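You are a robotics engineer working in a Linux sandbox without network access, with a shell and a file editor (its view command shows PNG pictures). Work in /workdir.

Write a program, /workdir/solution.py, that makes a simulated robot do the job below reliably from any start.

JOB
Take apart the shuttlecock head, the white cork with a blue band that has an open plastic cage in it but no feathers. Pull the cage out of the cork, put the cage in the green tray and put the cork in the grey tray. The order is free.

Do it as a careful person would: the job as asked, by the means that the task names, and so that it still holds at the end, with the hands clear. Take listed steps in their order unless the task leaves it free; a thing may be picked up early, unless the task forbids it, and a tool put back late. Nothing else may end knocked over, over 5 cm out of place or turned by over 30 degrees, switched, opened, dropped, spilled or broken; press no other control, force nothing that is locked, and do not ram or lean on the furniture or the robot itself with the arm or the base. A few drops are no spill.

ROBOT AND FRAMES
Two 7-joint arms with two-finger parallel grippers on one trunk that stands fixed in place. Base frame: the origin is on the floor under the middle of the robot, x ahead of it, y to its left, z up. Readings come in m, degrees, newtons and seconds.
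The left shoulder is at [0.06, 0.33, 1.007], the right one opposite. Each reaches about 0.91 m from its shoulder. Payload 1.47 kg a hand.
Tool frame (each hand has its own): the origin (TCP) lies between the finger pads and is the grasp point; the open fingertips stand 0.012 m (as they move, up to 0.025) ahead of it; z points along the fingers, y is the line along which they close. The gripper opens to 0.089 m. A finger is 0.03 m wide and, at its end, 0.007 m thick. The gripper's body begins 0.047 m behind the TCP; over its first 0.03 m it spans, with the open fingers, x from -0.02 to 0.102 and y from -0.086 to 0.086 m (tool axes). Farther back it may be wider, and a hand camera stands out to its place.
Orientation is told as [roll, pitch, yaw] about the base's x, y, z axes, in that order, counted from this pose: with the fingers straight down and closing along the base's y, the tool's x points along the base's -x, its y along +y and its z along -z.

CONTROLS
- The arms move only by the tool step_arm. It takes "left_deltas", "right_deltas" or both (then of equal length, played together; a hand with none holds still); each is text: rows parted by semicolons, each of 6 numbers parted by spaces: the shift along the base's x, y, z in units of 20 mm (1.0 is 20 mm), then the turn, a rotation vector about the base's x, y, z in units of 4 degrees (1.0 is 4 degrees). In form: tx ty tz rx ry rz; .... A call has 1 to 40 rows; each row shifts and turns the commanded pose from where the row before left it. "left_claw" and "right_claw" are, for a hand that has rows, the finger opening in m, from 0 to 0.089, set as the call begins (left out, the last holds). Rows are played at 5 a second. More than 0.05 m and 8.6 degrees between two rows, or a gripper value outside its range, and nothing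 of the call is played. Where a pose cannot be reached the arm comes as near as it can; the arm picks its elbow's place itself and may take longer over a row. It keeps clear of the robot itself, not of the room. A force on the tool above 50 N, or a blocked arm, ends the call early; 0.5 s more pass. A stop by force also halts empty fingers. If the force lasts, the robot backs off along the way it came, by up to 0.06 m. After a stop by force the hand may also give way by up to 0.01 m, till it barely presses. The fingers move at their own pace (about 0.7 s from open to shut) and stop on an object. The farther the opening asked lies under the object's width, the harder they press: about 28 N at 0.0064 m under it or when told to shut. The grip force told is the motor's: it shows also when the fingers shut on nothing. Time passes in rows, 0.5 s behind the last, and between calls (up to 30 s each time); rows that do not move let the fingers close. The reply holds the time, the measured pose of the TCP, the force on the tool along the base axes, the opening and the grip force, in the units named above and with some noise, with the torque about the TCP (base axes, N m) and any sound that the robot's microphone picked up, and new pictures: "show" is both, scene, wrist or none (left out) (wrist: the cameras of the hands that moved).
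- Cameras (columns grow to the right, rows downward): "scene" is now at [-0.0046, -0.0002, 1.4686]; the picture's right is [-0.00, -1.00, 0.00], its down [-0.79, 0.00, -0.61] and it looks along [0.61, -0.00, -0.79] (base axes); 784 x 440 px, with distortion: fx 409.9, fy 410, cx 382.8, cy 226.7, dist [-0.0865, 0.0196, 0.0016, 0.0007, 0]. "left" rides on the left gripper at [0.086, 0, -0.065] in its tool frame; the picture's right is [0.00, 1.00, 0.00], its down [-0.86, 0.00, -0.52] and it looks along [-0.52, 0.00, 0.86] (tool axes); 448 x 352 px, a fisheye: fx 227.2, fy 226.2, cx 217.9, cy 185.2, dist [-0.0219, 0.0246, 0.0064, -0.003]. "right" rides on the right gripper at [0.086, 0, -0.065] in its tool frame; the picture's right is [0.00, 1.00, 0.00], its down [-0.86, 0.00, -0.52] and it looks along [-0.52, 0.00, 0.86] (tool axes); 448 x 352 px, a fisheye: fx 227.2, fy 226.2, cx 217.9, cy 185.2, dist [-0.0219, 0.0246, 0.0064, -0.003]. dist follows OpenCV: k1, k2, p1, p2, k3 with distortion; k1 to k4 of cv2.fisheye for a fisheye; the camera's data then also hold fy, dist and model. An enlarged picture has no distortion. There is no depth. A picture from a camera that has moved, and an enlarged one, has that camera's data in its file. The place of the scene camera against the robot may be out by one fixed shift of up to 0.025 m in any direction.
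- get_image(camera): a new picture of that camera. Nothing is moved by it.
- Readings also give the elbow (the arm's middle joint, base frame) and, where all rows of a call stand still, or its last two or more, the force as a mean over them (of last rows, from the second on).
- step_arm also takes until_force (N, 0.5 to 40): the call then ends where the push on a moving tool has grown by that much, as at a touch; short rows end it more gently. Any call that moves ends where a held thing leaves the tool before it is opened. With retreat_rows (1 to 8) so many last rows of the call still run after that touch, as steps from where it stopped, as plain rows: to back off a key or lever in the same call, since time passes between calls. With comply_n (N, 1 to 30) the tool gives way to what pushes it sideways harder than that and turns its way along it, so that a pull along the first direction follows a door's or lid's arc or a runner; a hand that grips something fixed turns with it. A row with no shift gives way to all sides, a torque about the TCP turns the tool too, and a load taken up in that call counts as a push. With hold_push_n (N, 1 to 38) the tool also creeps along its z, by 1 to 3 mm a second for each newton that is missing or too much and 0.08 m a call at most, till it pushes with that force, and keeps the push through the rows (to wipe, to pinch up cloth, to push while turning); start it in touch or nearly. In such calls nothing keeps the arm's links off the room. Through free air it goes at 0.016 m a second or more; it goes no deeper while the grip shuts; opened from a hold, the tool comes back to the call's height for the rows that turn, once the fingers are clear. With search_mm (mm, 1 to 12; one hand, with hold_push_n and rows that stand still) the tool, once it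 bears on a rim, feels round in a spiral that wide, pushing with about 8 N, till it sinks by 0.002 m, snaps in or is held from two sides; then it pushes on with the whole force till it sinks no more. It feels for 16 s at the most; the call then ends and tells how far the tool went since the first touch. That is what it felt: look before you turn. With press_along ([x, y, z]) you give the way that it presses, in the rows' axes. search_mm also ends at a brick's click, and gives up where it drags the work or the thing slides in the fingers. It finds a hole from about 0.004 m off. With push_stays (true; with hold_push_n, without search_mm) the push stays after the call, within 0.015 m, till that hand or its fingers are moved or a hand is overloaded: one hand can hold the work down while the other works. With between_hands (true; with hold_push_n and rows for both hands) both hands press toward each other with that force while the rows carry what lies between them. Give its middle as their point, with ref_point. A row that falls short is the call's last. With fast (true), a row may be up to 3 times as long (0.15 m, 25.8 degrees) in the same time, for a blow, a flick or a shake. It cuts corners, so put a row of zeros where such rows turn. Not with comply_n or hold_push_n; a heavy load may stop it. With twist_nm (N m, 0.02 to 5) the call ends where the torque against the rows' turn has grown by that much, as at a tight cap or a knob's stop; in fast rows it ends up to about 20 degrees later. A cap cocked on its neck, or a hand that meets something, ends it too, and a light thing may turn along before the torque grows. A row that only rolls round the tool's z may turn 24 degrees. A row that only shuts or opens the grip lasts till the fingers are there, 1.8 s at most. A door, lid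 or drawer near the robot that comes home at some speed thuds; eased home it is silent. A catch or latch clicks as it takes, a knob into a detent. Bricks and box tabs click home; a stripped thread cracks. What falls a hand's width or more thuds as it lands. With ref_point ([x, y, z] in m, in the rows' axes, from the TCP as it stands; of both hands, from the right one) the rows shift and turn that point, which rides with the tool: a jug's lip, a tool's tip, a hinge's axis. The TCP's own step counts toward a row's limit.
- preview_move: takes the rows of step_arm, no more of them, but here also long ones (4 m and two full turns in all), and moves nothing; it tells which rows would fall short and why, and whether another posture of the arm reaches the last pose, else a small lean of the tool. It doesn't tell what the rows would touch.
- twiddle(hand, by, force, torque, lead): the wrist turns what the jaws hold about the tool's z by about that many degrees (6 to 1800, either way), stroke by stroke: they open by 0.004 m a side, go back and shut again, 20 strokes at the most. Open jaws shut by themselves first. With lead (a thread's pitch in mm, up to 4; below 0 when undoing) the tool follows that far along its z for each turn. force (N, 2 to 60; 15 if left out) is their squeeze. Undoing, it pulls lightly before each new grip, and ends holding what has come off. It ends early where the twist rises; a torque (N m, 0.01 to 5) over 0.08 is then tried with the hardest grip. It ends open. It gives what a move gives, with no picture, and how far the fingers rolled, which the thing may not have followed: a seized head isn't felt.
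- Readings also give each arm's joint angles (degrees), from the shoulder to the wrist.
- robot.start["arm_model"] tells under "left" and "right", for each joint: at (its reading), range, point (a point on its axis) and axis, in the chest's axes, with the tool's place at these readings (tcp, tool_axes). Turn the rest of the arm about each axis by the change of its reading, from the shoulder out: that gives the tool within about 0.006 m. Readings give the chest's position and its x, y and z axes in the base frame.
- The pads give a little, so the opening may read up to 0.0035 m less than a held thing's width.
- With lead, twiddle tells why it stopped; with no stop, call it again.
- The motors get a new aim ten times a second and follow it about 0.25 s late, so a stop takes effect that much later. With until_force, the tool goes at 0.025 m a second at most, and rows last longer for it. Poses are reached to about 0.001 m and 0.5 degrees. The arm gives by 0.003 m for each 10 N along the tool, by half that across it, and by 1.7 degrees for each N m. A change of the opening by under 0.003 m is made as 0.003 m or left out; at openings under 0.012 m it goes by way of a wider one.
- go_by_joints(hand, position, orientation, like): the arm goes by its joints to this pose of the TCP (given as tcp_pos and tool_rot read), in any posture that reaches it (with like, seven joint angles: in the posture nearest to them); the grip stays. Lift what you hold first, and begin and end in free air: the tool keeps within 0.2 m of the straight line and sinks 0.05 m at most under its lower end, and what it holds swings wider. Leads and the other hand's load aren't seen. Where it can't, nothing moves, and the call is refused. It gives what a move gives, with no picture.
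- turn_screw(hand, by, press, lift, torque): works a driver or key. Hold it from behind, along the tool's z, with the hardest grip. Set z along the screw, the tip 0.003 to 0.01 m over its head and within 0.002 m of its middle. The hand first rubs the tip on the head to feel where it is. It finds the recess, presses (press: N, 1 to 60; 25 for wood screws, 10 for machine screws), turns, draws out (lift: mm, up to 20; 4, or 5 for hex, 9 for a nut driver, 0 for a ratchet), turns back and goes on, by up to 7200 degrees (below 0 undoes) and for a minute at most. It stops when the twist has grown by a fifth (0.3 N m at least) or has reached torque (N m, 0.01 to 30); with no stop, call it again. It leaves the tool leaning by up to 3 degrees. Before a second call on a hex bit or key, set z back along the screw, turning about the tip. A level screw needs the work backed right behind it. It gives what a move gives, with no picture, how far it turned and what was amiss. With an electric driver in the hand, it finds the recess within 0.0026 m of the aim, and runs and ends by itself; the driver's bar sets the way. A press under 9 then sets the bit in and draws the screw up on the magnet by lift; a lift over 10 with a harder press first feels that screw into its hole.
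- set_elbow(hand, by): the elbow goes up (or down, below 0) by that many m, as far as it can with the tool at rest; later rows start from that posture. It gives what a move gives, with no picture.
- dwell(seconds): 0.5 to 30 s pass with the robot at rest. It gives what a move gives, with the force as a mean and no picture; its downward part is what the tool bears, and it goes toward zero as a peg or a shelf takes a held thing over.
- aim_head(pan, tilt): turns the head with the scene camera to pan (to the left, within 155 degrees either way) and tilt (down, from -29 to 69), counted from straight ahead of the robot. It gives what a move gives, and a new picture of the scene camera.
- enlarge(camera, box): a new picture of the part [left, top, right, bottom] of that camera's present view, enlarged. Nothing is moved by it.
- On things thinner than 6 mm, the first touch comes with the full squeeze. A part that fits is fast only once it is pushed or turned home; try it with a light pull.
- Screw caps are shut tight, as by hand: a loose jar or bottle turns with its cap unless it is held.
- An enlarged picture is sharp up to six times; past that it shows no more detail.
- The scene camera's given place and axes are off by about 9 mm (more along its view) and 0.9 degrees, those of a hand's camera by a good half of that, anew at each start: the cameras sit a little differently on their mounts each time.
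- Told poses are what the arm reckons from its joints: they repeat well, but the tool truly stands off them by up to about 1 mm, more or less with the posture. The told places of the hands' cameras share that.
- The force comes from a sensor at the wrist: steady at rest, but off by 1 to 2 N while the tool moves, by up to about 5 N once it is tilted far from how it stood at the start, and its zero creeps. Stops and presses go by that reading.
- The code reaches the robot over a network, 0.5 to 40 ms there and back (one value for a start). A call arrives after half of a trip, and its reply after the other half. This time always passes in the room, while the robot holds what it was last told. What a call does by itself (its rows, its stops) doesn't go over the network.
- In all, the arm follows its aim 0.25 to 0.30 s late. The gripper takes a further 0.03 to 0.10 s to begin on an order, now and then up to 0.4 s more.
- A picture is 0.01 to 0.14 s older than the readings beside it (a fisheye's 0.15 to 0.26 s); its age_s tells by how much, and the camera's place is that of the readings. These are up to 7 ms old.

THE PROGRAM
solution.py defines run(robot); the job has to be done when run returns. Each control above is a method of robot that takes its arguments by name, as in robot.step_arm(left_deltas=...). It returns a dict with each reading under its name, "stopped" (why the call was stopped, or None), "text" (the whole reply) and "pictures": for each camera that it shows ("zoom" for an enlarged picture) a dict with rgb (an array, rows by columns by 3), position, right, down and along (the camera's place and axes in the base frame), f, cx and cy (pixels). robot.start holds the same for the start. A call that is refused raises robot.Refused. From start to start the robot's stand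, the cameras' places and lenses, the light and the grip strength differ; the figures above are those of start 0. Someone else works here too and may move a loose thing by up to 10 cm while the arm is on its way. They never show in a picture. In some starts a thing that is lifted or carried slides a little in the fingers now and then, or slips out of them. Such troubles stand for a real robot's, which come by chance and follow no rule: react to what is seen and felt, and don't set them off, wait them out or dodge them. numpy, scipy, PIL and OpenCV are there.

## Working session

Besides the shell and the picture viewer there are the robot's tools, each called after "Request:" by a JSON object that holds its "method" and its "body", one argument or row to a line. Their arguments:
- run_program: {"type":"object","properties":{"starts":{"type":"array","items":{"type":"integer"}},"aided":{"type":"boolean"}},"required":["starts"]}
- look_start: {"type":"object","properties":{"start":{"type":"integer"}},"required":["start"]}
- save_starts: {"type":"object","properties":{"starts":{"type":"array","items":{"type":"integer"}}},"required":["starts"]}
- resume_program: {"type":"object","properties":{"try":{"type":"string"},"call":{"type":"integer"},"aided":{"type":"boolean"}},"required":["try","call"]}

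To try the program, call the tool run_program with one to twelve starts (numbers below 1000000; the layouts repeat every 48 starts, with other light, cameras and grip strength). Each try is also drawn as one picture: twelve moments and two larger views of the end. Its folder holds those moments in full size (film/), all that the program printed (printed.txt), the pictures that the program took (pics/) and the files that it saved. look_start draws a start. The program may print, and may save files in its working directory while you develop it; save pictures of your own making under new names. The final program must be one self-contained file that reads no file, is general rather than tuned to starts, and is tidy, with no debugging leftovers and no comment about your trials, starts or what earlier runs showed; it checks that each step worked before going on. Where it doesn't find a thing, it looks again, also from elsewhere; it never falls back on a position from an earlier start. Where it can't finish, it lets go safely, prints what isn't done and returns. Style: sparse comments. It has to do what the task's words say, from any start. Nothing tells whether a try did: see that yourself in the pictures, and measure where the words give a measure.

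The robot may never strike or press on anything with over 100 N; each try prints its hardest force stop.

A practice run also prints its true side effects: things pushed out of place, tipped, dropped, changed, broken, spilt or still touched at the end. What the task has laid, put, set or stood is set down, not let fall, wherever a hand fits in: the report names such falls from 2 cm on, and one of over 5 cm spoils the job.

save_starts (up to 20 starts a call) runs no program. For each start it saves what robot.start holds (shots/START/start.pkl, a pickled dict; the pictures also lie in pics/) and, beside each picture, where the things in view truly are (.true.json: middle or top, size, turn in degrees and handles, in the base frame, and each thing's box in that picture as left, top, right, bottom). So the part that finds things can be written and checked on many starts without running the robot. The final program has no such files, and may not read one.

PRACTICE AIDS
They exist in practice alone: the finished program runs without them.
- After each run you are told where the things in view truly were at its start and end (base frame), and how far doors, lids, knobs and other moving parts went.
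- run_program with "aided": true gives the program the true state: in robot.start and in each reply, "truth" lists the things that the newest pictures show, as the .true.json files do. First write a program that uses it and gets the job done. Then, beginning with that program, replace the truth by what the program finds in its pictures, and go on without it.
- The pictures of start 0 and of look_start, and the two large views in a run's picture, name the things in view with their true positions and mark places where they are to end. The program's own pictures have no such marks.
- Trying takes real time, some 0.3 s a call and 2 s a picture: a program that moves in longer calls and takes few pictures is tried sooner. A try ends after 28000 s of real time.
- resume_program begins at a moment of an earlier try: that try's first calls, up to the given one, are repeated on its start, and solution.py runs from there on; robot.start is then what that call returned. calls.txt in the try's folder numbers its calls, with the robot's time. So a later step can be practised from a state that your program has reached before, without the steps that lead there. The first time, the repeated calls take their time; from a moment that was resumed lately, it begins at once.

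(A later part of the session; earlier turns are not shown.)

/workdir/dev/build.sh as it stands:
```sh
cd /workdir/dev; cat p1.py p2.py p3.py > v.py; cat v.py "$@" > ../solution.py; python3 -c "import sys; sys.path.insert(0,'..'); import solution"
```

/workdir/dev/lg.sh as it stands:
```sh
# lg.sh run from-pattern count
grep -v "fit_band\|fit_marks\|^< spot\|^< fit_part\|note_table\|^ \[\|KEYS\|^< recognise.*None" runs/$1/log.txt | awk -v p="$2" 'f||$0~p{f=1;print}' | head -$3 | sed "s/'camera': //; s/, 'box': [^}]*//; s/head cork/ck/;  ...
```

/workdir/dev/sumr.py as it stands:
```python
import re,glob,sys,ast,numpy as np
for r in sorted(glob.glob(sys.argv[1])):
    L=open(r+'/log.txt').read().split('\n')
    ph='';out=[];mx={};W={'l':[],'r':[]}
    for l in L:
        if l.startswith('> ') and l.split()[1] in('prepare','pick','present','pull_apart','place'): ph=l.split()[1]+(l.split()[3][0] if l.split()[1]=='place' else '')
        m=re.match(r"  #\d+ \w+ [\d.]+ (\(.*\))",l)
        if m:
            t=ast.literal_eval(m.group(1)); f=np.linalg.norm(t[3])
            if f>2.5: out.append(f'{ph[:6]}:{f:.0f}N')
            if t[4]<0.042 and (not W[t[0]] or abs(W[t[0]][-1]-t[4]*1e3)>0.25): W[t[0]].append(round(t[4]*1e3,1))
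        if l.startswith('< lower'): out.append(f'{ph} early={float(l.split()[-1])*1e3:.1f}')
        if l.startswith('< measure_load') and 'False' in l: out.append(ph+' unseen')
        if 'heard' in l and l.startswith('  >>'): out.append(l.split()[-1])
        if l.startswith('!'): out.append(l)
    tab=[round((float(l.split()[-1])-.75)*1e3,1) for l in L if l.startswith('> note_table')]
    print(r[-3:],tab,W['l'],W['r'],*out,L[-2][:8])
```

Request:
{"method": "run_program", "body": {
  "starts": [200,201,202,203,204,211],
  "aided": true
}}

```text
start 200: the program ran to its end; ended at 197 s after 107 calls; force stops 0; side effects: none; picture: runs/022_start200/film.png
truly, at the start (base frame, m): head cork middle [0.773, 0.011, 0.763], turned 84.0 degrees; stalk frame middle [0.776, 0.037, 0.766], turned 84.0 degrees; frames tray middle [0.62, 0.18, 0.767], turned -90.0 degrees; corks tray middle [0.64, -0.2, 0.765], turned -90.0 degrees; stalk frame middle [0.625, 0.225, 0.774], turned -90.0 degrees; feather middle [0.667, 0.33, 0.761], turned -140.0 degrees; feather middle [0.66, 0.333, 0.752], turned -170.0 degrees; feather middle [0.677, 0.331, 0.762], turned -145.0 degrees; feather middle [0.641, 0.375, 0.761], turned -122.0 degrees; feather middle [0.662, 0.35, 0.752], turned -172.0 degrees; blue-banded cork middle [0.622, -0.161, 0.765], turned 70.0 degrees; feather middle [0.669, 0.364, 0.768], turned 175.0 degrees; feather middle [0.647, 0.376, 0.753], turned -168.0 degrees; feather middle [0.677, 0.349, 0.76], turned 165.0 degrees; blue-banded cork middle [0.649, -0.229, 0.765], turned -40.0 degrees; blue-banded cork middle [0.653, -0.196, 0.765], turned -55.0 degrees
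truly, at the end (base frame, m): head cork middle [0.615, -0.223, 0.766], turned -1.0 degrees; stalk frame middle [0.612, 0.145, 0.769], turned -148.0 degrees; frames tray middle [0.62, 0.18, 0.767], turned -90.0 degrees; corks tray middle [0.64, -0.2, 0.765], turned -90.0 degrees; feather middle [0.657, 0.4, 0.762], turned 153.0 degrees; feather middle [0.652, 0.441, 0.752], turned 178.0 degrees; feather middle [0.65, 0.425, 0.752], turned 167.0 degrees; feather middle [0.669, 0.382, 0.767], turned 157.0 degrees; feather middle [0.675, 0.404, 0.761], turned 178.0 degrees; feather middle [0.644, 0.396, 0.752], turned -174.0 degrees; feather middle [0.669, 0.364, 0.768], turned 175.0 degrees; feather middle [0.641, 0.375, 0.761], turned -122.0 degrees; feather middle [0.647, 0.376, 0.753], turned -168.0 degrees; feather middle [0.708, 0.441, 0.753], turned 142.0 degrees; feather middle [0.677, 0.349, 0.76], turned 165.0 degrees; feather middle [0.662, 0.35, 0.752], turned -172.0 degrees
MOVING head by [-0.   -0.03  0.  ] to azimuth 134 left 195 56 1.5
Done.

start 201: the program ran to its end; ended at 183 s after 102 calls; force stops 0; side effects: none; picture: runs/022_start201/film.png
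truly, at the start (base frame, m): head cork middle [0.773, 0.061, 0.763], turned 84.0 degrees; stalk frame middle [0.776, 0.087, 0.766], turned 84.0 degrees; frames tray middle [0.62, 0.23, 0.767], turned -90.0 degrees; corks tray middle [0.64, -0.15, 0.765], turned -90.0 degrees; blue-banded cork middle [0.622, -0.111, 0.765], turned 70.0 degrees; blue-banded cork middle [0.653, -0.146, 0.765], turned -55.0 degrees; blue-banded cork middle [0.657, -0.113, 0.765], turned -70.0 degrees; blue-banded cork middle [0.649, -0.179, 0.765], turned -40.0 degrees; stalk frame middle [0.625, 0.275, 0.774], turned -90.0 degrees; clear tape roll middle [0.777, -0.102, 0.757], turned -90.0 degrees; feather middle [0.667, 0.38, 0.761], turned -140.0 degrees; feather middle [0.66, 0.383, 0.752], turned -170.0 degrees; feather middle [0.677, 0.381, 0.762], turned -145.0 degrees; feather middle [0.641, 0.425, 0.761], turned -122.0 degrees
truly, at the end (base frame, m): head cork middle [0.615, -0.176, 0.766], turned -1.0 degrees; stalk frame middle [0.615, 0.192, 0.769], turned -167.0 degrees; frames tray middle [0.62, 0.23, 0.767], turned -90.0 degrees; corks tray middle [0.64, -0.15, 0.765], turned -90.0 degrees; feather middle [0.669, 0.432, 0.767], turned 157.0 degrees; feather middle [0.669, 0.414, 0.768], turned 175.0 degrees; feather middle [0.657, 0.45, 0.762], turned 153.0 degrees; feather middle [0.641, 0.425, 0.761], turned -122.0 degrees; feather middle [0.644, 0.446, 0.752], turned -174.0 degrees; feather middle [0.647, 0.426, 0.753], turned -168.0 degrees; feather middle [0.675, 0.454, 0.761], turned 178.0 degrees; feather middle [0.65, 0.475, 0.752], turned 167.0 degrees; feather middle [0.652, 0.491, 0.752], turned 178.0 degrees; feather middle [0.683, 0.476, 0.755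], turned 176.0 degrees; feather middle [0.677, 0.399, 0.76], turned 165.0 degrees; feather middle [0.662, 0.4, 0.752], turned -172.0 degrees
BLIND green
MOVING head by [-0.04 -0.03  0.  ] to azimuth 6 right -20 56 1.6
Done.

start 202: the program ran to its end; ended at 166 s after 92 calls; force stops 0; side effects: none; picture: runs/022_start202/film.png
truly, at the start (base frame, m): head cork middle [0.773, -0.039, 0.763], turned 84.0 degrees; stalk frame middle [0.776, -0.013, 0.766], turned 84.0 degrees; frames tray middle [0.62, 0.13, 0.767], turned -90.0 degrees; corks tray middle [0.64, -0.25, 0.765], turned -90.0 degrees; stalk frame middle [0.625, 0.175, 0.774], turned -90.0 degrees; feather middle [0.667, 0.28, 0.761], turned -140.0 degrees; feather middle [0.66, 0.283, 0.752], turned -170.0 degrees; feather middle [0.641, 0.325, 0.761], turned -122.0 degrees; blue-banded cork middle [0.622, -0.211, 0.765], turned 70.0 degrees; feather middle [0.662, 0.3, 0.752], turned -172.0 degrees; feather middle [0.647, 0.326, 0.753], turned -168.0 degrees; feather middle [0.669, 0.314, 0.768], turned 175.0 degrees; feather middle [0.677, 0.299, 0.76], turned 165.0 degrees; feather middle [0.673, 0.305, 0.762], turned 126.0 degrees; feather middle [0.644, 0.346, 0.752], turned -174.0 degrees; feather middle [0.669, 0.332, 0.767], turned 157.0 degrees
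truly, at the end (base frame, m): head cork middle [0.615, -0.275, 0.767], turned 1.0 degrees; stalk frame middle [0.609, 0.091, 0.769], turned -125.0 degrees; frames tray middle [0.62, 0.13, 0.767], turned -90.0 degrees; corks tray middle [0.64, -0.25, 0.765], turned -90.0 degrees; feather middle [0.652, 0.391, 0.752], turned 178.0 degrees; feather middle [0.65, 0.375, 0.752], turned 167.0 degrees; feather middle [0.657, 0.35, 0.762], turned 153.0 degrees; feather middle [0.669, 0.332, 0.767], turned 157.0 degrees; feather middle [0.644, 0.346, 0.752], turned -174.0 degrees; feather middle [0.669, 0.314, 0.768], turned 175.0 degrees; feather middle [0.647, 0.326, 0.753], turned -168.0 degrees; feather middle [0.641, 0.325, 0.761], turned -122.0 degrees; feather middle [0.693, 0.315, 0.769], turned -175.0 degrees; feather middle [0.673, 0.305, 0.762], turned 126.0 degrees; feather middle [0.698, 0.312, 0.76], turned -170.0 degrees; feather middle [0.677, 0.299, 0.76], turned 165.0 degrees
BLIND grey
MOVING head by [-0.02 -0.04  0.  ] to azimuth 1 right -10 45 0.7
Done.

start 203: the program ran to its end; ended at 199 s after 108 calls; force stops 0; side effects: none; picture: runs/022_start203/film.png
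truly, at the start (base frame, m): head cork middle [0.723, 0.011, 0.763], turned 84.0 degrees; stalk frame middle [0.726, 0.037, 0.766], turned 84.0 degrees; frames tray middle [0.57, 0.18, 0.767], turned -90.0 degrees; corks tray middle [0.59, -0.2, 0.765], turned -90.0 degrees; stalk frame middle [0.575, 0.225, 0.774], turned -90.0 degrees; blue-banded cork middle [0.572, -0.161, 0.765], turned 70.0 degrees; blue-banded cork middle [0.603, -0.196, 0.765], turned -55.0 degrees; blue-banded cork middle [0.599, -0.229, 0.765], turned -40.0 degrees; feather middle [0.617, 0.33, 0.761], turned -140.0 degrees; blue-banded cork middle [0.607, -0.163, 0.765], turned -70.0 degrees; feather middle [0.61, 0.333, 0.752], turned -170.0 degrees; feather middle [0.627, 0.331, 0.762], turned -145.0 degrees; feather middle [0.591, 0.375, 0.761], turned -122.0 degrees; feather middle [0.612, 0.35, 0.752], turned -172.0 degrees; feather middle [0.619, 0.364, 0.768], turned 175.0 degrees; feather middle [0.627, 0.349, 0.76], turned 165.0 degrees
truly, at the end (base frame, m): head cork middle [0.565, -0.223, 0.766], turned -1.0 degrees; stalk frame middle [0.564, 0.143, 0.769], turned -149.0 degrees; frames tray middle [0.57, 0.18, 0.767], turned -90.0 degrees; corks tray middle [0.59, -0.2, 0.765], turned -90.0 degrees; feather middle [0.628, 0.423, 0.759], turned 120.0 degrees; feather middle [0.607, 0.4, 0.762], turned 153.0 degrees; feather middle [0.633, 0.426, 0.755], turned 176.0 degrees; feather middle [0.619, 0.382, 0.767], turned 157.0 degrees; feather middle [0.634, 0.393, 0.764], turned -154.0 degrees; feather middle [0.625, 0.404, 0.761], turned 178.0 degrees; feather middle [0.633, 0.41, 0.757], turned 142.0 degrees; feather middle [0.602, 0.441, 0.752], turned 178.0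 degrees; feather middle [0.6, 0.425, 0.752], turned 167.0 degrees; feather middle [0.654, 0.429, 0.754], turned 136.0 degrees; feather middle [0.658, 0.441, 0.753], turned 142.0 degrees; feather middle [0.619, 0.364, 0.768], turned 175.0 degrees
BLIND green
MOVING head by [0.04 0.03 0.  ] to azimuth 179 left 180 45 1.1
Done.

start 204: the program ran to its end; ended at 178 s after 96 calls; force stops 0; side effects: none; picture: runs/022_start204/film.png
truly, at the start (base frame, m): head cork middle [0.823, 0.011, 0.763], turned 84.0 degrees; stalk frame middle [0.826, 0.037, 0.766], turned 84.0 degrees; frames tray middle [0.67, 0.18, 0.767], turned -90.0 degrees; corks tray middle [0.69, -0.2, 0.765], turned -90.0 degrees; stalk frame middle [0.675, 0.225, 0.774], turned -90.0 degrees; feather middle [0.717, 0.33, 0.761], turned -140.0 degrees; feather middle [0.71, 0.333, 0.752], turned -170.0 degrees; feather middle [0.691, 0.375, 0.761], turned -122.0 degrees; feather middle [0.719, 0.364, 0.768], turned 175.0 degrees; blue-banded cork middle [0.672, -0.161, 0.765], turned 70.0 degrees; feather middle [0.727, 0.349, 0.76], turned 165.0 degrees; feather middle [0.694, 0.396, 0.752], turned -174.0 degrees; feather middle [0.719, 0.382, 0.767], turned 157.0 degrees
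truly, at the end (base frame, m): head cork middle [0.665, -0.224, 0.766], turned 5.0 degrees; stalk frame middle [0.657, 0.145, 0.769], turned -111.0 degrees; frames tray middle [0.67, 0.18, 0.767], turned -90.0 degrees; corks tray middle [0.69, -0.2, 0.765], turned -90.0 degrees; feather middle [0.702, 0.441, 0.752], turned 178.0 degrees; feather middle [0.7, 0.425, 0.752], turned 167.0 degrees; feather middle [0.707, 0.4, 0.762], turned 153.0 degrees; feather middle [0.694, 0.396, 0.752], turned -174.0 degrees; feather middle [0.719, 0.382, 0.767], turned 157.0 degrees; feather middle [0.691, 0.375, 0.761], turned -122.0 degrees; feather middle [0.725, 0.404, 0.761], turned 178.0 degrees; feather middle [0.697, 0.376, 0.753], turned -168.0 degrees; feather middle [0.719, 0.364, 0.768], turned 175.0 degrees; feather middle [0.733, 0.426, 0.755], turned 176.0 degrees; feather middle [0.743, 0.365, 0.769], turned -175.0 degrees; feather middle [0.712, 0.35, 0.752], turned -172.0 degrees
BLIND grey
MOVING head by [-0.07 -0.06  0.  ] to azimuth -24 right -20 56 4.1
Done.

start 211: the program ran to its end; ended at 213 s after 113 calls; force stops 0; side effects: none; picture: runs/022_start211/film.png
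truly, at the start (base frame, m): head cork middle [0.773, 0.061, 0.763], turned 84.0 degrees; stalk frame middle [0.776, 0.087, 0.766], turned 84.0 degrees; frames tray middle [0.62, 0.23, 0.767], turned -90.0 degrees; corks tray middle [0.64, -0.15, 0.765], turned -90.0 degrees; stalk frame middle [0.625, 0.275, 0.774], turned -90.0 degrees; blue-banded cork middle [0.622, -0.111, 0.765], turned 70.0 degrees; blue-banded cork middle [0.649, -0.179, 0.765], turned -40.0 degrees; blue-banded cork middle [0.653, -0.146, 0.765], turned -55.0 degrees; blue-banded cork middle [0.657, -0.113, 0.765], turned -70.0 degrees; feather middle [0.667, 0.38, 0.761], turned -140.0 degrees; feather middle [0.641, 0.425, 0.761], turned -122.0 degrees; feather middle [0.66, 0.383, 0.752], turned -170.0 degrees; feather middle [0.677, 0.381, 0.762], turned -145.0 degrees; feather middle [0.669, 0.414, 0.768], turned 175.0 degrees; feather middle [0.662, 0.4, 0.752], turned -172.0 degrees; feather middle [0.647, 0.426, 0.753], turned -168.0 degrees
truly, at the end (base frame, m): head cork middle [0.615, -0.178, 0.766], turned 11.0 degrees; stalk frame middle [0.608, 0.196, 0.769], turned -75.0 degrees; frames tray middle [0.62, 0.23, 0.767], turned -90.0 degrees; corks tray middle [0.64, -0.15, 0.765], turned -90.0 degrees; feather middle [0.669, 0.432, 0.767], turned 157.0 degrees; feather middle [0.669, 0.414, 0.768], turned 175.0 degrees; feather middle [0.657, 0.45, 0.762], turned 153.0 degrees; feather middle [0.641, 0.425, 0.761], turned -122.0 degrees; feather middle [0.644, 0.446, 0.752], turned -174.0 degrees; feather middle [0.647, 0.426, 0.753], turned -168.0 degrees; feather middle [0.675, 0.454, 0.761], turned 178.0 degrees; feather middle [0.673, 0.405, 0.762], turned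 126.0 degrees; feather middle [0.693, 0.415, 0.769], turned -175.0 degrees; feather middle [0.65, 0.475, 0.752], turned 167.0 degrees; feather middle [0.695, 0.418, 0.764], turned 152.0 degrees; feather middle [0.652, 0.491, 0.752], turned 178.0 degrees
BLIND green
MOVING head by [-0.11 -0.01  0.  ] to azimuth -146 left 195 56 2.8
Done.
```

```bash
cd /workdir && python3 dev/sumr.py 'runs/022_*' | sed 's/[a-z_]*:[345]N //g' | cut -c1-220; cat dev/fault.py; sh dev/build.sh wrap.py fault.py
```

```text
200 [-1.3, -0.7, -1.0, 0.5, 0.8] [38.7] [25.9, 33.9] pop cpu 23.6
201 [1.6, 0.9, -0.6, 0.6, 0.2, -0.7] [38.5] [28.5, 28.0, 26.0, 34.0] pull_a:19N pop placel early=4.2 cpu 21.9
202 [-1.9, 0.4, -0.8, -2.7] [38.4] [26.2, 25.8, 33.8] pop cpu 20.0
203 [0.5, 0.7, 0.9, 0.1, 0.7] [38.8] [26.0, 34.0] pop cpu 23.0
204 [0.2, 0.2, 1.6, 2.4] [38.4, 38.7] [27.6, 26.0, 26.4, 34.5] pop cpu 20.1
211 [0.7, 0.1, 0.7, 2.3, -2.1] [38.5, 38.9, 38.5] [25.9, 34.0] pull_a:20N pop placel early=3.6 cpu 23.2


# ---------------- fault injection: drops ----------------
_F = dict(rng=None, left=4)
def FAULT(robot, name, k, stack, state, w):
    if _F['rng'] is None: _F['rng'] = np.random.default_rng(int(robot.start['pictures']['scene']['rgb'].sum()))
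    rng = _F['rng']
    if name != 'step_arm' or not JOB or _F['left'] <= 0: return None
    for hand in JOB[0].rig.hands:
        key = hand.name + '_deltas'
        if key in k and hand.load and hand.name + '_claw' not in k:
            rows = k[key].split(';')
            pulling = k.get('until_force') == 40
            if 'until_force' in k and not pulling: return None
            kind = hand.load.kind
            if _F.get(kind, 0) >= (2 if kind == 'head' else 1): return None
            if rng.random() > (0.35 if kind == 'head' else 0.55): return None
            cut = 1 if pulling else int(rng.integers(1, max(2, len(rows) - 1)))
            robot.step_arm(**{**k, key: ';'.join(rows[:cut])})
            if pulling and rng.random() < 0.5: hand = JOB[0].other(hand)
            key = hand.name + '_deltas'
            robot.step_arm(**{key: '0 0 0 0 0 0', hand.name + '_claw': hand.opening + 0.006})
            r = dict(robot.step_arm(**{key: '0 0 0 0 0 0', hand.name + '_claw': 0.0}))
            r['stopped'] = f'stopped in row 3 ({hand.name} hand): the held thing left the tool'
            _F['left'] -= 1; _F[kind] = _F.get(kind, 0) + 1
            w('** FAULT drop', kind, hand.name, [s[0] for s in stack], r[hand.name + '_tcp_pos'])
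            print('FAULT', kind, hand.name, 'pull' if pulling else stack[-1][0])
            return r
```

Request:
{"method": "run_program", "body": {
  "starts": [101,104,205,206,207,208],
  "aided": true
}}

```text
start 101: the program ran to its end; ended at 259 s after 151 calls; force stops 0; side effects: none; picture: runs/023_start101/film.png
truly, at the start (base frame, m): head cork middle [0.773, -0.039, 0.763], turned 84.0 degrees; stalk frame middle [0.776, -0.013, 0.766], turned 84.0 degrees; frames tray middle [0.62, 0.13, 0.767], turned -90.0 degrees; corks tray middle [0.64, -0.25, 0.765], turned -90.0 degrees; blue-banded cork middle [0.622, -0.211, 0.765], turned 70.0 degrees; blue-banded cork middle [0.657, -0.213, 0.765], turned -70.0 degrees; blue-banded cork middle [0.653, -0.246, 0.765], turned -55.0 degrees; blue-banded cork middle [0.649, -0.279, 0.765], turned -40.0 degrees; stalk frame middle [0.625, 0.175, 0.774], turned -90.0 degrees; clear tape roll middle [0.777, -0.202, 0.757], turned -90.0 degrees
truly, at the end (base frame, m): head cork middle [0.62, -0.283, 0.766], turned -73.0 degrees; stalk frame middle [0.609, 0.09, 0.769], turned 168.0 degrees; frames tray middle [0.62, 0.13, 0.767], turned -90.0 degrees; corks tray middle [0.638, -0.261, 0.765], turned -92.0 degrees; feather middle [0.652, 0.391, 0.752], turned 178.0 degrees; feather middle [0.65, 0.375, 0.752], turned 167.0 degrees; feather middle [0.678, 0.373, 0.759], turned 120.0 degrees; feather middle [0.657, 0.35, 0.762], turned 153.0 degrees; feather middle [0.683, 0.376, 0.755], turned 176.0 degrees; feather middle [0.675, 0.354, 0.761], turned 178.0 degrees; feather middle [0.669, 0.332, 0.767], turned 157.0 degrees; feather middle [0.644, 0.346, 0.752],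 turned -174.0 degrees; feather middle [0.708, 0.391, 0.753], turned 142.0 degrees; feather middle [0.669, 0.314, 0.768], turned 175.0 degrees; feather middle [0.647, 0.326, 0.753], turned -168.0 degrees; feather middle [0.641, 0.325, 0.761], turned -122.0 degrees
FAULT head left pull
Setback: the head slipped out of the grip
FAULT head right travel
Setback: the head slipped out of the grip
FAULT cage left place
Setback: the cage slipped out of the grip
FAULT cork right travel
Setback: the cork slipped out of the grip
Done.

start 104: the program ran to its end; ended at 180 s after 101 calls; force stops 0; side effects: none; picture: runs/023_start104/film.png
truly, at the start (base frame, m): head cork middle [0.773, 0.011, 0.763], turned 84.0 degrees; stalk frame middle [0.776, 0.037, 0.766], turned 84.0 degrees; frames tray middle [0.62, 0.18, 0.767], turned -90.0 degrees; corks tray middle [0.64, -0.2, 0.765], turned -90.0 degrees; stalk frame middle [0.625, 0.225, 0.774], turned -90.0 degrees; blue-banded cork middle [0.622, -0.161, 0.765], turned 70.0 degrees; blue-banded cork middle [0.657, -0.163, 0.765], turned -70.0 degrees; blue-banded cork middle [0.653, -0.196, 0.765], turned -55.0 degrees; blue-banded cork middle [0.649, -0.229, 0.765], turned -40.0 degrees; feather middle [0.666, 0.33, 0.761], turned -140.0 degrees; feather middle [0.659, 0.333, 0.752], turned -170.0 degrees; feather middle [0.676, 0.331, 0.762], turned -145.0 degrees; feather middle [0.64, 0.375, 0.761], turned -122.0 degrees; feather middle [0.662, 0.35, 0.752], turned -172.0 degrees; feather middle [0.669, 0.364, 0.768], turned 175.0 degrees; feather middle [0.647, 0.377, 0.753], turned -168.0 degrees
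truly, at the end (base frame, m): head cork middle [0.641, -0.153, 0.776], turned -132.0 degrees; stalk frame middle [0.605, 0.148, 0.769], turned -64.0 degrees; frames tray middle [0.62, 0.18, 0.767], turned -90.0 degrees; corks tray middle [0.64, -0.2, 0.765], turned -90.0 degrees; feather middle [0.656, 0.4, 0.762], turned 153.0 degrees; feather middle [0.652, 0.441, 0.752], turned 178.0 degrees; feather middle [0.65, 0.425, 0.752], turned 167.0 degrees; feather middle [0.669, 0.382, 0.767], turned 157.0 degrees; feather middle [0.678, 0.424, 0.759], turned 120.0 degrees; feather middle [0.675, 0.404, 0.761], turned 178.0 degrees; feather middle [0.644, 0.396, 0.752], turned -174.0 degrees; feather middle [0.683, 0.426, 0.755], turned 176.0 degrees; feather middle [0.684, 0.393, 0.764], turned -154.0 degrees; feather middle [0.683, 0.411, 0.757], turned 142.0 degrees; feather middle [0.669, 0.364, 0.768], turned 175.0 degrees; feather middle [0.64, 0.375, 0.761], turned -122.0 degrees
FAULT head right travel
Setback: the head slipped out of the grip
FAULT head right travel
Setback: the head slipped out of the grip
FAULT cork right travel
Setback: the cork slipped out of the grip
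Done.

start 205: the program ran to its end; ended at 284 s after 159 calls; force stops 0; side effects: none; picture: runs/023_start205/film.png
truly, at the start (base frame, m): head cork middle [0.773, 0.011, 0.763], turned 84.0 degrees; stalk frame middle [0.776, 0.037, 0.766], turned 84.0 degrees; frames tray middle [0.62, 0.18, 0.767], turned -90.0 degrees; corks tray middle [0.64, -0.2, 0.765], turned -90.0 degrees; stalk frame middle [0.625, 0.225, 0.774], turned -90.0 degrees; blue-banded cork middle [0.622, -0.161, 0.765], turned 70.0 degrees; feather middle [0.667, 0.33, 0.761], turned -140.0 degrees; feather middle [0.66, 0.333, 0.752], turned -170.0 degrees; feather middle [0.641, 0.375, 0.761], turned -122.0 degrees; feather middle [0.677, 0.331, 0.762], turned -145.0 degrees; feather middle [0.662, 0.35, 0.752], turned -172.0 degrees; feather middle [0.669, 0.364, 0.768], turned 175.0 degrees; feather middle [0.647, 0.376, 0.753], turned -168.0 degrees; feather middle [0.677, 0.349, 0.76], turned 165.0 degrees; blue-banded cork middle [0.657, -0.163, 0.765], turned -70.0 degrees; blue-banded cork middle [0.653, -0.196, 0.765], turned -55.0 degrees
truly, at the end (base frame, m): head cork middle [0.625, -0.223, 0.767], turned 13.0 degrees; stalk frame middle [0.603, 0.143, 0.769], turned -4.0 degrees; frames tray middle [0.62, 0.18, 0.767], turned -90.0 degrees; corks tray middle [0.64, -0.2, 0.765], turned -90.0 degrees; feather middle [0.657, 0.4, 0.762], turned 153.0 degrees; feather middle [0.652, 0.441, 0.752], turned 178.0 degrees; feather middle [0.65, 0.425, 0.752], turned 167.0 degrees; feather middle [0.669, 0.382, 0.767], turned 157.0 degrees; feather middle [0.678, 0.423, 0.759], turned 120.0 degrees; feather middle [0.679, 0.433, 0.758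], turned 122.0 degrees; feather middle [0.675, 0.404, 0.761], turned 178.0 degrees; feather middle [0.644, 0.396, 0.752], turned -174.0 degrees; feather middle [0.683, 0.426, 0.755], turned 176.0 degrees; feather middle [0.683, 0.41, 0.757], turned 142.0 degrees; feather middle [0.669, 0.364, 0.768], turned 175.0 degrees; feather middle [0.641, 0.375, 0.761], turned -122.0 degrees
FAULT head right travel
Setback: the head slipped out of the grip
FAULT head right travel
Setback: the head slipped out of the grip
FAULT cage left travel
Setback: the cage slipped out of the grip
FAULT cork right travel
Setback: the cork slipped out of the grip
Done.

start 206: the program ran to its end; ended at 221 s after 122 calls; force stops 0; side effects: none; picture: runs/023_start206/film.png
truly, at the start (base frame, m): head cork middle [0.773, 0.061, 0.763], turned 84.0 degrees; stalk frame middle [0.776, 0.087, 0.766], turned 84.0 degrees; frames tray middle [0.62, 0.23, 0.767], turned -90.0 degrees; corks tray middle [0.64, -0.15, 0.765], turned -90.0 degrees; stalk frame middle [0.625, 0.275, 0.774], turned -90.0 degrees; feather middle [0.667, 0.38, 0.761], turned -140.0 degrees; feather middle [0.66, 0.383, 0.752], turned -170.0 degrees; feather middle [0.677, 0.381, 0.762], turned -145.0 degrees; feather middle [0.641, 0.425, 0.761], turned -122.0 degrees; blue-banded cork middle [0.622, -0.111, 0.765], turned 70.0 degrees; feather middle [0.662, 0.4, 0.752], turned -172.0 degrees; feather middle [0.669, 0.414, 0.768], turned 175.0 degrees; feather middle [0.647, 0.426, 0.753], turned -168.0 degrees; feather middle [0.677, 0.399, 0.76], turned 165.0 degrees; blue-banded cork middle [0.649, -0.179, 0.765], turned -40.0 degrees; blue-banded cork middle [0.653, -0.146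, 0.765], turned -55.0 degrees
truly, at the end (base frame, m): head cork middle [0.615, -0.173, 0.766], turned 158.0 degrees; stalk frame middle [0.639, 0.238, 0.769], turned 1.0 degrees; frames tray middle [0.62, 0.23, 0.767], turned -90.0 degrees; corks tray middle [0.64, -0.15, 0.765], turned -90.0 degrees; feather middle [0.669, 0.432, 0.767], turned 157.0 degrees; feather middle [0.657, 0.45, 0.762], turned 153.0 degrees; feather middle [0.669, 0.414, 0.768], turned 175.0 degrees; feather middle [0.641, 0.425, 0.761], turned -122.0 degrees; feather middle [0.644, 0.446, 0.752], turned -174.0 degrees; feather middle [0.647, 0.426, 0.753], turned -168.0 degrees; feather middle [0.675, 0.454, 0.761], turned 178.0 degrees; feather middle [0.65, 0.475, 0.752], turned 167.0 degrees; feather middle [0.652, 0.491, 0.752], turned 178.0 degrees; feather middle [0.683, 0.476, 0.755], turned 176.0 degrees; feather middle [0.677, 0.399, 0.76], turned 165.0 degrees; feather middle [0.662, 0.4, 0.752], turned -172.0 degrees
FAULT head right travel
Setback: the head slipped out of the grip
FAULT head right travel
Setback: the head slipped out of the grip
FAULT cage left place
Setback: the cage slipped out of the grip
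Done.

start 207: the program ran to its end; ended at 215 s after 122 calls; force stops 0; side effects: none; picture: runs/023_start207/film.png
truly, at the start (base frame, m): head cork middle [0.773, -0.039, 0.763], turned 84.0 degrees; stalk frame middle [0.776, -0.013, 0.766], turned 84.0 degrees; frames tray middle [0.62, 0.13, 0.767], turned -90.0 degrees; corks tray middle [0.64, -0.25, 0.765], turned -90.0 degrees; blue-banded cork middle [0.622, -0.211, 0.765], turned 70.0 degrees; stalk frame middle [0.625, 0.175, 0.774], turned -90.0 degrees; blue-banded cork middle [0.653, -0.246, 0.765], turned -55.0 degrees; blue-banded cork middle [0.657, -0.213, 0.765], turned -70.0 degrees; blue-banded cork middle [0.649, -0.279, 0.765], turned -40.0 degrees; feather middle [0.641, 0.325, 0.761], turned -122.0 degrees; feather middle [0.667, 0.28, 0.761], turned -140.0 degrees; feather middle [0.66, 0.283, 0.752], turned -170.0 degrees; feather middle [0.662, 0.3, 0.752], turned -172.0 degrees; feather middle [0.669, 0.314, 0.768], turned 175.0 degrees; feather middle [0.677, 0.281, 0.762], turned -145.0 degrees; feather middle [0.644, 0.346, 0.752], turned -174.0 degrees
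truly, at the end (base frame, m): head cork middle [0.615, -0.242, 0.767], turned 93.0 degrees; stalk frame middle [0.61, 0.091, 0.769], turned -29.0 degrees; frames tray middle [0.62, 0.13, 0.767], turned -90.0 degrees; corks tray middle [0.64, -0.25, 0.765], turned -90.0 degrees; feather middle [0.652, 0.391, 0.752], turned 178.0 degrees; feather middle [0.65, 0.375, 0.752], turned 167.0 degrees; feather middle [0.657, 0.35, 0.762], turned 153.0 degrees; feather middle [0.683, 0.376, 0.755], turned 176.0 degrees; feather middle [0.675, 0.354, 0.761], turned 178.0 degrees; feather middle [0.669, 0.332, 0.767], turned 157.0 degrees; feather middle [0.644, 0.346, 0.752], turned -174.0 degrees; feather middle [0.669, 0.314, 0.768], turned 175.0 degrees; feather middle [0.641, 0.325, 0.761], turned -122.0 degrees; feather middle [0.698, 0.312, 0.76], turned -170.0 degrees; feather middle [0.677, 0.299, 0.76], turned 165.0 degrees; feather middle [0.706, 0.316, 0.755], turned 163.0 degrees
FAULT head right travel
Setback: the head slipped out of the grip
FAULT head right travel
Setback: the head slipped out of the grip
FAULT cage left travel
Setback: the cage slipped out of the grip
FAULT cork right travel
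Setback: the cork slipped out of the grip
Done.

start 208: the program ran to its end; ended at 183 s after 102 calls; force stops 0; side effects: none; picture: runs/023_start208/film.png
truly, at the start (base frame, m): head cork middle [0.723, 0.011, 0.763], turned 84.0 degrees; stalk frame middle [0.726, 0.037, 0.766], turned 84.0 degrees; frames tray middle [0.57, 0.18, 0.767], turned -90.0 degrees; corks tray middle [0.59, -0.2, 0.765], turned -90.0 degrees; stalk frame middle [0.575, 0.225, 0.774], turned -90.0 degrees; blue-banded cork middle [0.572, -0.161, 0.765], turned 70.0 degrees; blue-banded cork middle [0.607, -0.163, 0.765], turned -70.0 degrees; blue-banded cork middle [0.603, -0.196, 0.765], turned -55.0 degrees; feather middle [0.616, 0.33, 0.761], turned -140.0 degrees; blue-banded cork middle [0.599, -0.229, 0.765], turned -40.0 degrees; feather middle [0.609, 0.333, 0.752], turned -170.0 degrees; feather middle [0.626, 0.331, 0.762], turned -145.0 degrees; feather middle [0.59, 0.375, 0.761], turned -122.0 degrees; feather middle [0.612, 0.35, 0.752], turned -172.0 degrees; feather middle [0.619, 0.364, 0.768], turned 175.0 degrees; feather middle [0.627, 0.349, 0.76], turned 165.0 degrees
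truly, at the end (base frame, m): head cork middle [0.565, -0.194, 0.767], turned -87.0 degrees; stalk frame middle [0.577, 0.145, 0.769], turned 17.0 degrees; frames tray middle [0.57, 0.18, 0.767], turned -90.0 degrees; corks tray middle [0.59, -0.2, 0.765], turned -90.0 degrees; feather middle [0.606, 0.4, 0.762], turned 153.0 degrees; feather middle [0.633, 0.426, 0.755], turned 176.0 degrees; feather middle [0.619, 0.382, 0.767], turned 157.0 degrees; feather middle [0.625, 0.404, 0.761], turned 178.0 degrees; feather middle [0.602, 0.441, 0.752], turned 178.0 degrees; feather middle [0.6, 0.425, 0.752], turned 167.0 degrees; feather middle [0.658, 0.441, 0.753], turned 142.0 degrees; feather middle [0.619, 0.364, 0.768], turned 175.0 degrees; feather middle [0.643, 0.365, 0.769], turned -175.0 degrees; feather middle [0.594, 0.396, 0.752], turned -174.0 degrees; feather middle [0.623, 0.355, 0.762], turned 126.0 degrees; feather middle [0.59, 0.375, 0.761], turned -122.0 degrees
FAULT head right travel
Setback: the head slipped out of the grip
FAULT cage left travel
Setback: the cage slipped out of the grip
FAULT cork right travel
Setback: the cork slipped out of the grip
Done.
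```

```bash
cd /workdir && sh dev/lg.sh 023_start101 "FAULT drop cork" 75 | sed -E 's/ \[-?[0-9]+( -?[0-9]+){6}\]//' | cut -c1-170
```

```text
** FAULT drop cork right ['serve' 'place' 'inspect' 'travel'] [0.647 -0.1714 0.8276]
  #104 s 184.6 ('r' [0.647 -0.1714 0.8276] [-0.2 27.3 -140.0] [0.1 0.5 0.3] 0.0)
! SETBACK in travel the cork slipped out of the grip
! SETBACK in inspect the cork slipped out of the grip
! SETBACK in place the cork slipped out of the grip
! SETBACK in serve the cork slipped out of the grip
  #105 dwell 185.8
> serve . <green [0.6202 0.1301 0.7509] -0.3 n=1>
  #106 s 186.9 ('l' [0.6167 0.1007 0.8438] [0.1 23.0 -126.6] [1.1 0.0 0.0] 0.0)
  #107 s 188.7 ('l' [0.6167 0.1007 0.8438] [0.1 23.0 -126.6] [1.0 0.1 -0.2] 0.0701)
> inspect . <green [0.6202 0.1301 0.7509] -0.3 n=1> 0.1300
  #108 s 191.4 ('l' [0.6107 0.1308 0.8789] [0.0 -0.2 180.0] [-0.1 0.1 0.2] 0.0701)
  #109 pic25 {'left'} [('ck' [0.631 -0.177 0.762] 28) ('cg' [0.609 0.09 0.769] 76) ('stalk frame' [0.625 0.175 0.774] 180)]
< fit <green [0.6204 0.1304 0.7504] 0.2 n=1> . [0.6202 0.1301 0.749 ] 25 0.0030 => True
> serve . <grey [ 0.6386 -0.2493  0.747 ] -0.4 n=4>
  #110 s 193.3 ('r' [0.6469 -0.1715 0.8276] [0.1 27.7 -139.9] [-0.3 0.3 -0.1] 0.0)
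  #111 s 195.1 ('r' [0.6469 -0.1715 0.8276] [0.1 27.7 -139.9] [-0.2 0.2 0.0] 0.0701)
> inspect . <grey [ 0.6386 -0.2493  0.747 ] -0.4 n=4> 0.1300
  #112 s 197.4 ('r' [0.6285 -0.249 0.8789] [0.2 0.2 179.8] [0.1 0.2 0.5] 0.0701)
  #113 pic26 {'right'} [('ck' [0.631 -0.177 0.762] 28) ('cg' [0.609 0.09 0.769] 76) ('stalk frame' [0.625 0.175 0.774] 180)]
< fit <grey [ 0.6375 -0.2522  0.7466] -0.8 n=4> . [ 0.6386 -0.2493  0.749 ] 25 0.0030 => True
> take . cork right .
> find . cork
  #114 s 201.5 ('r' [0.6 -0.4496 0.956] [0.1 40.2 -170.4] [-0.3 0.1 0.6] 0.0701)
  #115 s 202.8 ('r' [0.6 -0.4495 0.956] [0.1 40.2 -170.4] [-0.5 0.0 0.5] 0.0552)
  #116 s 205.9 ('l' [0.6004 0.4511 0.9576] [0.0 39.7 170.0] [2.1 1.5 0.6] 0.0701)
  #117 s 207.3 ('l' [0.6004 0.451 0.9576] [0.0 39.7 170.0] [2.2 1.5 0.7] 0.0552)
  #118 pic27 {'scene'} [('ck' [0.631 -0.177 0.762] 28) ('cg' [0.609 0.09 0.769] 76)]
  #119 pic28 {'scene'} [('ck' [0.631 -0.177 0.762] 28) ('cg' [0.609 0.09 0.769] 76)]
  #120 pic29 {'scene'} [('ck' [0.631 -0.177 0.762] 28) ('cg' [0.609 0.09 0.769] 76)]
< recognise . . cork [ 0.6216 -0.1632  0.767 ] 0.0400 => (cork [ 0.6296 -0.1748  0.762 ] [-0.0536  0.479   0.8762])
< find . cork => ((cork [ 0.6296 -0.1748  0.762 ] [-0.0536  0.479   0.8762]) .)
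< best_grasp . (cork [ 0.6296 -0.1748  0.762 ] [-0.0536  0.479   0.8762]) arr(2816 3) . => (right (0 0.0020 0.0260 0.0480 0.0000) 30)
> pick . (cork [ 0.6296 -0.1748  0.762 ] [-0.0536  0.479   0.8762]) right (0 0.0020 0.0260 0.0480 0.0000) 30
  #121 s 217.1 ('r' [0.6298 -0.1769 0.8301] [0.0 30.2 -83.7] [0.2 -0.2 0.0] 0.0552)
  #122 s 218.4 ('r' [0.6298 -0.177 0.8302] [0.1 30.2 -83.8] [0.1 0.0 0.1] 0.048)
  #123 pic30 {'right'} [('ck' [0.631 -0.177 0.762] 28) ('cg' [0.609 0.09 0.769] 76)]
< recognise . . cork [ 0.6299 -0.1775  0.757 ] 0.0400 0 => (cork [ 0.6287 -0.1741  0.762 ] [0.0619 0.2832 0.957 ])
  #124 s 220.5 ('r' [0.6274 -0.1773 0.8249] [-0.3 30.3 -102.6] [0.0 -0.2 0.4] 0.048)
  #125 s 221.6 ('r' [0.6283 -0.1764 0.8255] [0.4 30.0 -102.2] [0.4 -0.3 0.4] 0.048)
  #126 s 224.4 ('r' [0.6285 -0.1762 0.7918] [0.4 29.9 -102.2] [0.0 0.1 0.1] 0.048)
  #127 s 227.1 ('r' [0.629 -0.1762 0.781] [0.5 29.9 -102.2] [0.6 0.1 0.6] 0.048)
  #128 s 228.4 ('r' [0.629 -0.1764 0.781] [0.5 29.9 -102.2] [0.3 -0.2 0.1] 0.0275)
> serve . <grey [ 0.6375 -0.2522  0.7466] -0.8 n=4>
> place . right <grey [ 0.6375 -0.2522  0.7466] -0.8 n=4>
> inspect . <grey [ 0.6375 -0.2522  0.7466] -0.8 n=4> 0.0780
  #129 s 230.7 ('r' [0.6287 -0.1761 0.8292] [0.5 29.9 -102.2] [0.2 -0.5 0.1] 0.0275)
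  #130 s 234.1 ('r' [0.6275 -0.2521 0.8278] [0.3 0.1 -179.8] [0.0 0.6 0.4] 0.0275)
  #131 pic31 {'right'} [('ck' [0.618 -0.253 0.811] 57) ('cg' [0.609 0.09 0.769] 76)]
< fit <grey [ 0.637  -0.2619  0.7482] -2.6 n=4> . [ 0.6375 -0.2522  0.749 ] 25 0.0030 => True
  #132 pic32 {'right'} [('ck' [0.618 -0.253 0.811] 57) ('cg' [0.609 0.09 0.769] 76)]
< fit_held . (cork [ 0.6199 -0.2513  0.8102] [ 0.7272 -0.0005  0.6864]) => (cork [ 0.6181 -0.2515  0.8105] [0.8423 0.0469 0.537 ])
< measure_load . right => True
< placing_pose . right <grey [ 0.637  -0.2619  0.7482] -2.6 n=4> => ([ 0.6143 -0.2847  0.7869] -2.5712 38.0137)
  #133 s 239.8 ('r' [0.6144 -0.2841 0.8252] [0.5 37.9 177.5] [-0.3 0.0 0.7] 0.0275)
  #134 s 242.2 ('r' [0.6143 -0.2838 0.7994] [0.5 37.8 177.4] [-0.5 -0.2 0.7] 0.0275)
  #135 s 244.9 ('r' [0.6143 -0.284 0.7878] [0.5 37.8 177.4] [-0.3 -0.4 0.8] 0.0275)
  #136 s 246.2 ('r' [0.6143 -0.284 0.7877] [0.5 37.8 177.4] [-0.3 -0.4 1.0] 0.036)
  #137 s 248.9 ('r' [0.6142 -0.284 0.8353] [0.4 38.0 177.4] [-0.5 -0.4 1.0] 0.036)
  #138 s 250.1 ('r' [0.6142 -0.2839 0.8352] [0.4 38.0 177.4] [-0.1 -0.3 1.0] 0.036)
  #139 s 251.6 ('r' [0.6142 -0.284 0.8352] [0.4 38.0 177.4] [-0.2 -0.4 1.0] 0.0701)
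> inspect . <grey [ 0.637  -0.2619  0.7482] -2.6 n=4> 0.1300
  #140 s 253.8 ('r' [0.627 -0.2611 0.8794] [0.4 -0.2 -179.9] [-0.2 0.0 0.4] 0.0701)
  #141 pic33 {'right'} [('ck' [0.62 -0.283 0.766] 28) ('cg' [0.609 0.09 0.769] 76)]
< fit <grey [ 0.6368 -0.2629  0.7468] -2.7 n=4> . [ 0.637  -0.2619  0.749 ] 25 0.0030 => True
  #142 s 257.7 ('r' [0.6 -0.4497 0.9575] [0.6 40.0 -170.0] [-0.4 -0.2 0.9] 0.0701)
  #143 s 259.0 ('r' [0.6 -0.4496 0.9575] [0.6 40.0 -170.0] [-0.2 -0.3 0.9] 0.0547)
cpu 35.129417616999994
```

```bash
cd /workdir && sh dev/build.sh && python3 - <<'E'
import ast,re,collections
s=open('solution.py').read(); t=ast.parse(s)
words=collections.Counter(re.findall(r'[A-Za-z_]\w*',s))
names=set()
for n in ast.walk(t):
    if isinstance(n,(ast.FunctionDef,ast.ClassDef)): names.add(n.name)
    if isinstance(n,ast.Name) and isinstance(n.ctx,ast.Store): names.add(n.id)
    if isinstance(n,ast.Attribute) and isinstance(n.ctx,ast.Store): names.add(n.attr)
    if isinstance(n,ast.alias): names.add(n.asname or n.name)
    if isinstance(n,ast.FunctionDef):
        loads={x.id for x in ast.walk(n) if isinstance(x,ast.Name) and isinstance(x.ctx,ast.Load)}
        st={x.id for x in ast.walk(n) if isinstance(x,ast.Name) and isinstance(x.ctx,ast.Store)}|{a.arg for a in n.args.args}
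        u=st-loads-{'_','self'}
        if u: print('unused in',n.name,u)
print('once:',[n for n in names if words[n]==1])
L=s.split('\n'); print(len(L),'lines; max len',max(map(len,L)),sum(len(l)>104 for l in L))
for i,l in enumerate(L):
    if '"""' in l or '#' in l: print(i+1,l.strip()[:120])
E
```

```text
unused in laying_pose {'hand'}
once: ['run']
1344 lines; max len 109 1
1 """Pull the cage out of a shuttlecock's cork and put each part into its tray."""
18 EASY_STRETCH, FULL_STRETCH = 0.615, 0.644  # shoulder to wrist
20 RING_DEPTH = 0.012  # how far the pulling fingers reach past the cage's ring
22 # Places on the head's axis count from the centre of the cork's dome toward the cage.
28 PROFILE = {  # (place on the axis, radius)
35 RESTING_SLOPES = {  # (slope of the axis, play) in degrees, the usual one first
42 USUAL_TABLE_HEIGHT = 0.74  # where the measuring of it begins
48 turn: float  # of the tool's azimuth against the part's
56 """Grips across a round part; the slanted ones reach farther, and the part mostly falls in line."""
61 PULLING_GRIPS = slanted_grips(0, -0.0014, 0.026, (0, 10, 20, 30))  # leave the cage free
74 """A step did not work; the job goes on from the state that it left."""
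78 """An arm did not reach its goal."""
107 """Fingers leaning from straight down toward the azimuth, closing level, camera on top."""
113 """The azimuth and tilt that tool_axes takes."""
118 """How far the fingertips, which swing on links, stand ahead of the TCP."""
123 """Points on one finger, its back and its links, in tool axes."""
158 """The height of a part's origin over what it lies on."""
165 """Narrowing random search about the best few; score rates many rows of parameters at once."""
186 """The colour of the brighter half of a picture, which is the table's."""
193 """An enlarged picture as a pinhole camera in the base frame."""
225 """Above zero on the band, below zero on the cork's bare face."""
231 """Where the dark fingers seem to be against where they are (tool axes), and the contrast."""
234 edges = [  # the outline of one finger: from, to, outward
257 """Match the blue band, and a lone cork's tan face, to the picture.
261 """
304 """Maps, one for each direction, of how clearly an edge runs through each pixel."""
336 """The mean clearness along curves (..., curve, point, xyz); unseen stretches count little."""
352 """How well a cage's ring and ribs show at each pose, with no feathers behind the ring."""
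373 """How well a cork's dome and the near rim of its face show at each pose."""
382 """How well the round outline of a cork seen from above shows at each place."""
389 """How much of the near half of the band's middle line is blue at each pose."""
397 """How well a cork's tan face and its hole show at each pose, and how squarely it is seen."""
416 """Whether what tells the part from its look-alikes shows."""
425 """The places of the patches in a mask, limited by their area (m2) and diagonal (m)."""
437 """Places with the colour of the band or, for a lone cork, of its face."""
444 """Places with many edges, leaving out the edges of an earlier picture of the same view."""
460 """A part of this kind resting near the spot: (clearness, part), or None if there is none.
463 """
493 """The true pose of a cork or head that is held about as given; None if it does not show."""
513 """Points of the things around a part that differ in colour from the table."""
528 middle: np.ndarray = None  # of its foot
540 """How far points lie inside the tray's outer wall; below zero outside it."""
551 """How far points over the tray's floor are from its wall and from what is in it."""
562 """How much the likeliest place of the tray stands out by its colour, and that place."""
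585 """Take the tray's place from its rim in the picture; tells whether that showed clearly."""
613 """Take the places of the pale things in the tray from a picture from above."""
661 """One arm: its newest readings, the pose it was sent to and what it holds."""
671 self.load = None  # in tool axes
673 self.slide = 0.0  # how far the load may have slid toward the fingertips
699 """How far the fingers and what they hold reach below the TCP."""
706 """How far from the shoulder the wrist has to be."""
713 """Small for an easy pose, infinite for one that is out of reach."""
722 """The robot's controls in terms of poses and views."""
752 """Go in a straight line; tells whether a force of guard newtons ended the move early."""
782 """Make up for what the hand stands off its goal."""
806 """An enlarged view of the target by a hand's camera, or by the head's for no hand."""
837 """The pose that takes the grip with the fingers' lowest corner just over the level."""
859 # Getting about
862 """Go to the goal with the fingers and their load clear of what is on the table."""
872 """Go down to the goal, feeling the way; gives how far over it something was touched."""
899 """Open a hand and draw it back along its fingers, so that none of them hooks the cage."""
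906 # Seeing
915 if flat_distance(*errors) < 0.025:  # otherwise a tray was moved meanwhile
924 """Find the trays from afar, then from near; gives how far the head's camera was out."""
937 """Find where the hand's camera truly sits from how it sees the fingers."""
953 """What a part there rests on; in its own tray a cork is only sought on top of the others."""
968 """Seek a tray in the survey, then beside it, then with the hands' cameras."""
983 """Measure a tray and its contents from straight above."""
1001 """The clearest part of this kind in the view, within reach of the given place."""
1015 """Search the table with the head's camera, then with the hands'; gives part and view."""
1046 """Correct where the load sits in the fingers; tells whether it showed."""
1053 # Picking up and laying down
1056 """The point on the table between the trays, where both hands reach well."""
1087 """Look at the part from just above it until it is where it was planned for, and take it."""
1121 """The pose in which the load, given in tool axes, rests on the work spot."""
1127 """Go down until the load or the fingers are on what is below, and let go."""
1141 """Pick a part up with the taker in a grip that serves, or else lay it where that is easy."""
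1166 # The job's steps
1169 """Hold the head over the work spot, with the cage toward the other hand."""
1231 """The pose that sets the load on the tray's floor with the most room around the fingers."""
1271 """Do the next thing that gets the tray's part into it, and count what it holds."""
1307 """Set down whatever the fingers may have caught after a miss or a slip."""
1316 """Get both hands empty and out of the way."""
```

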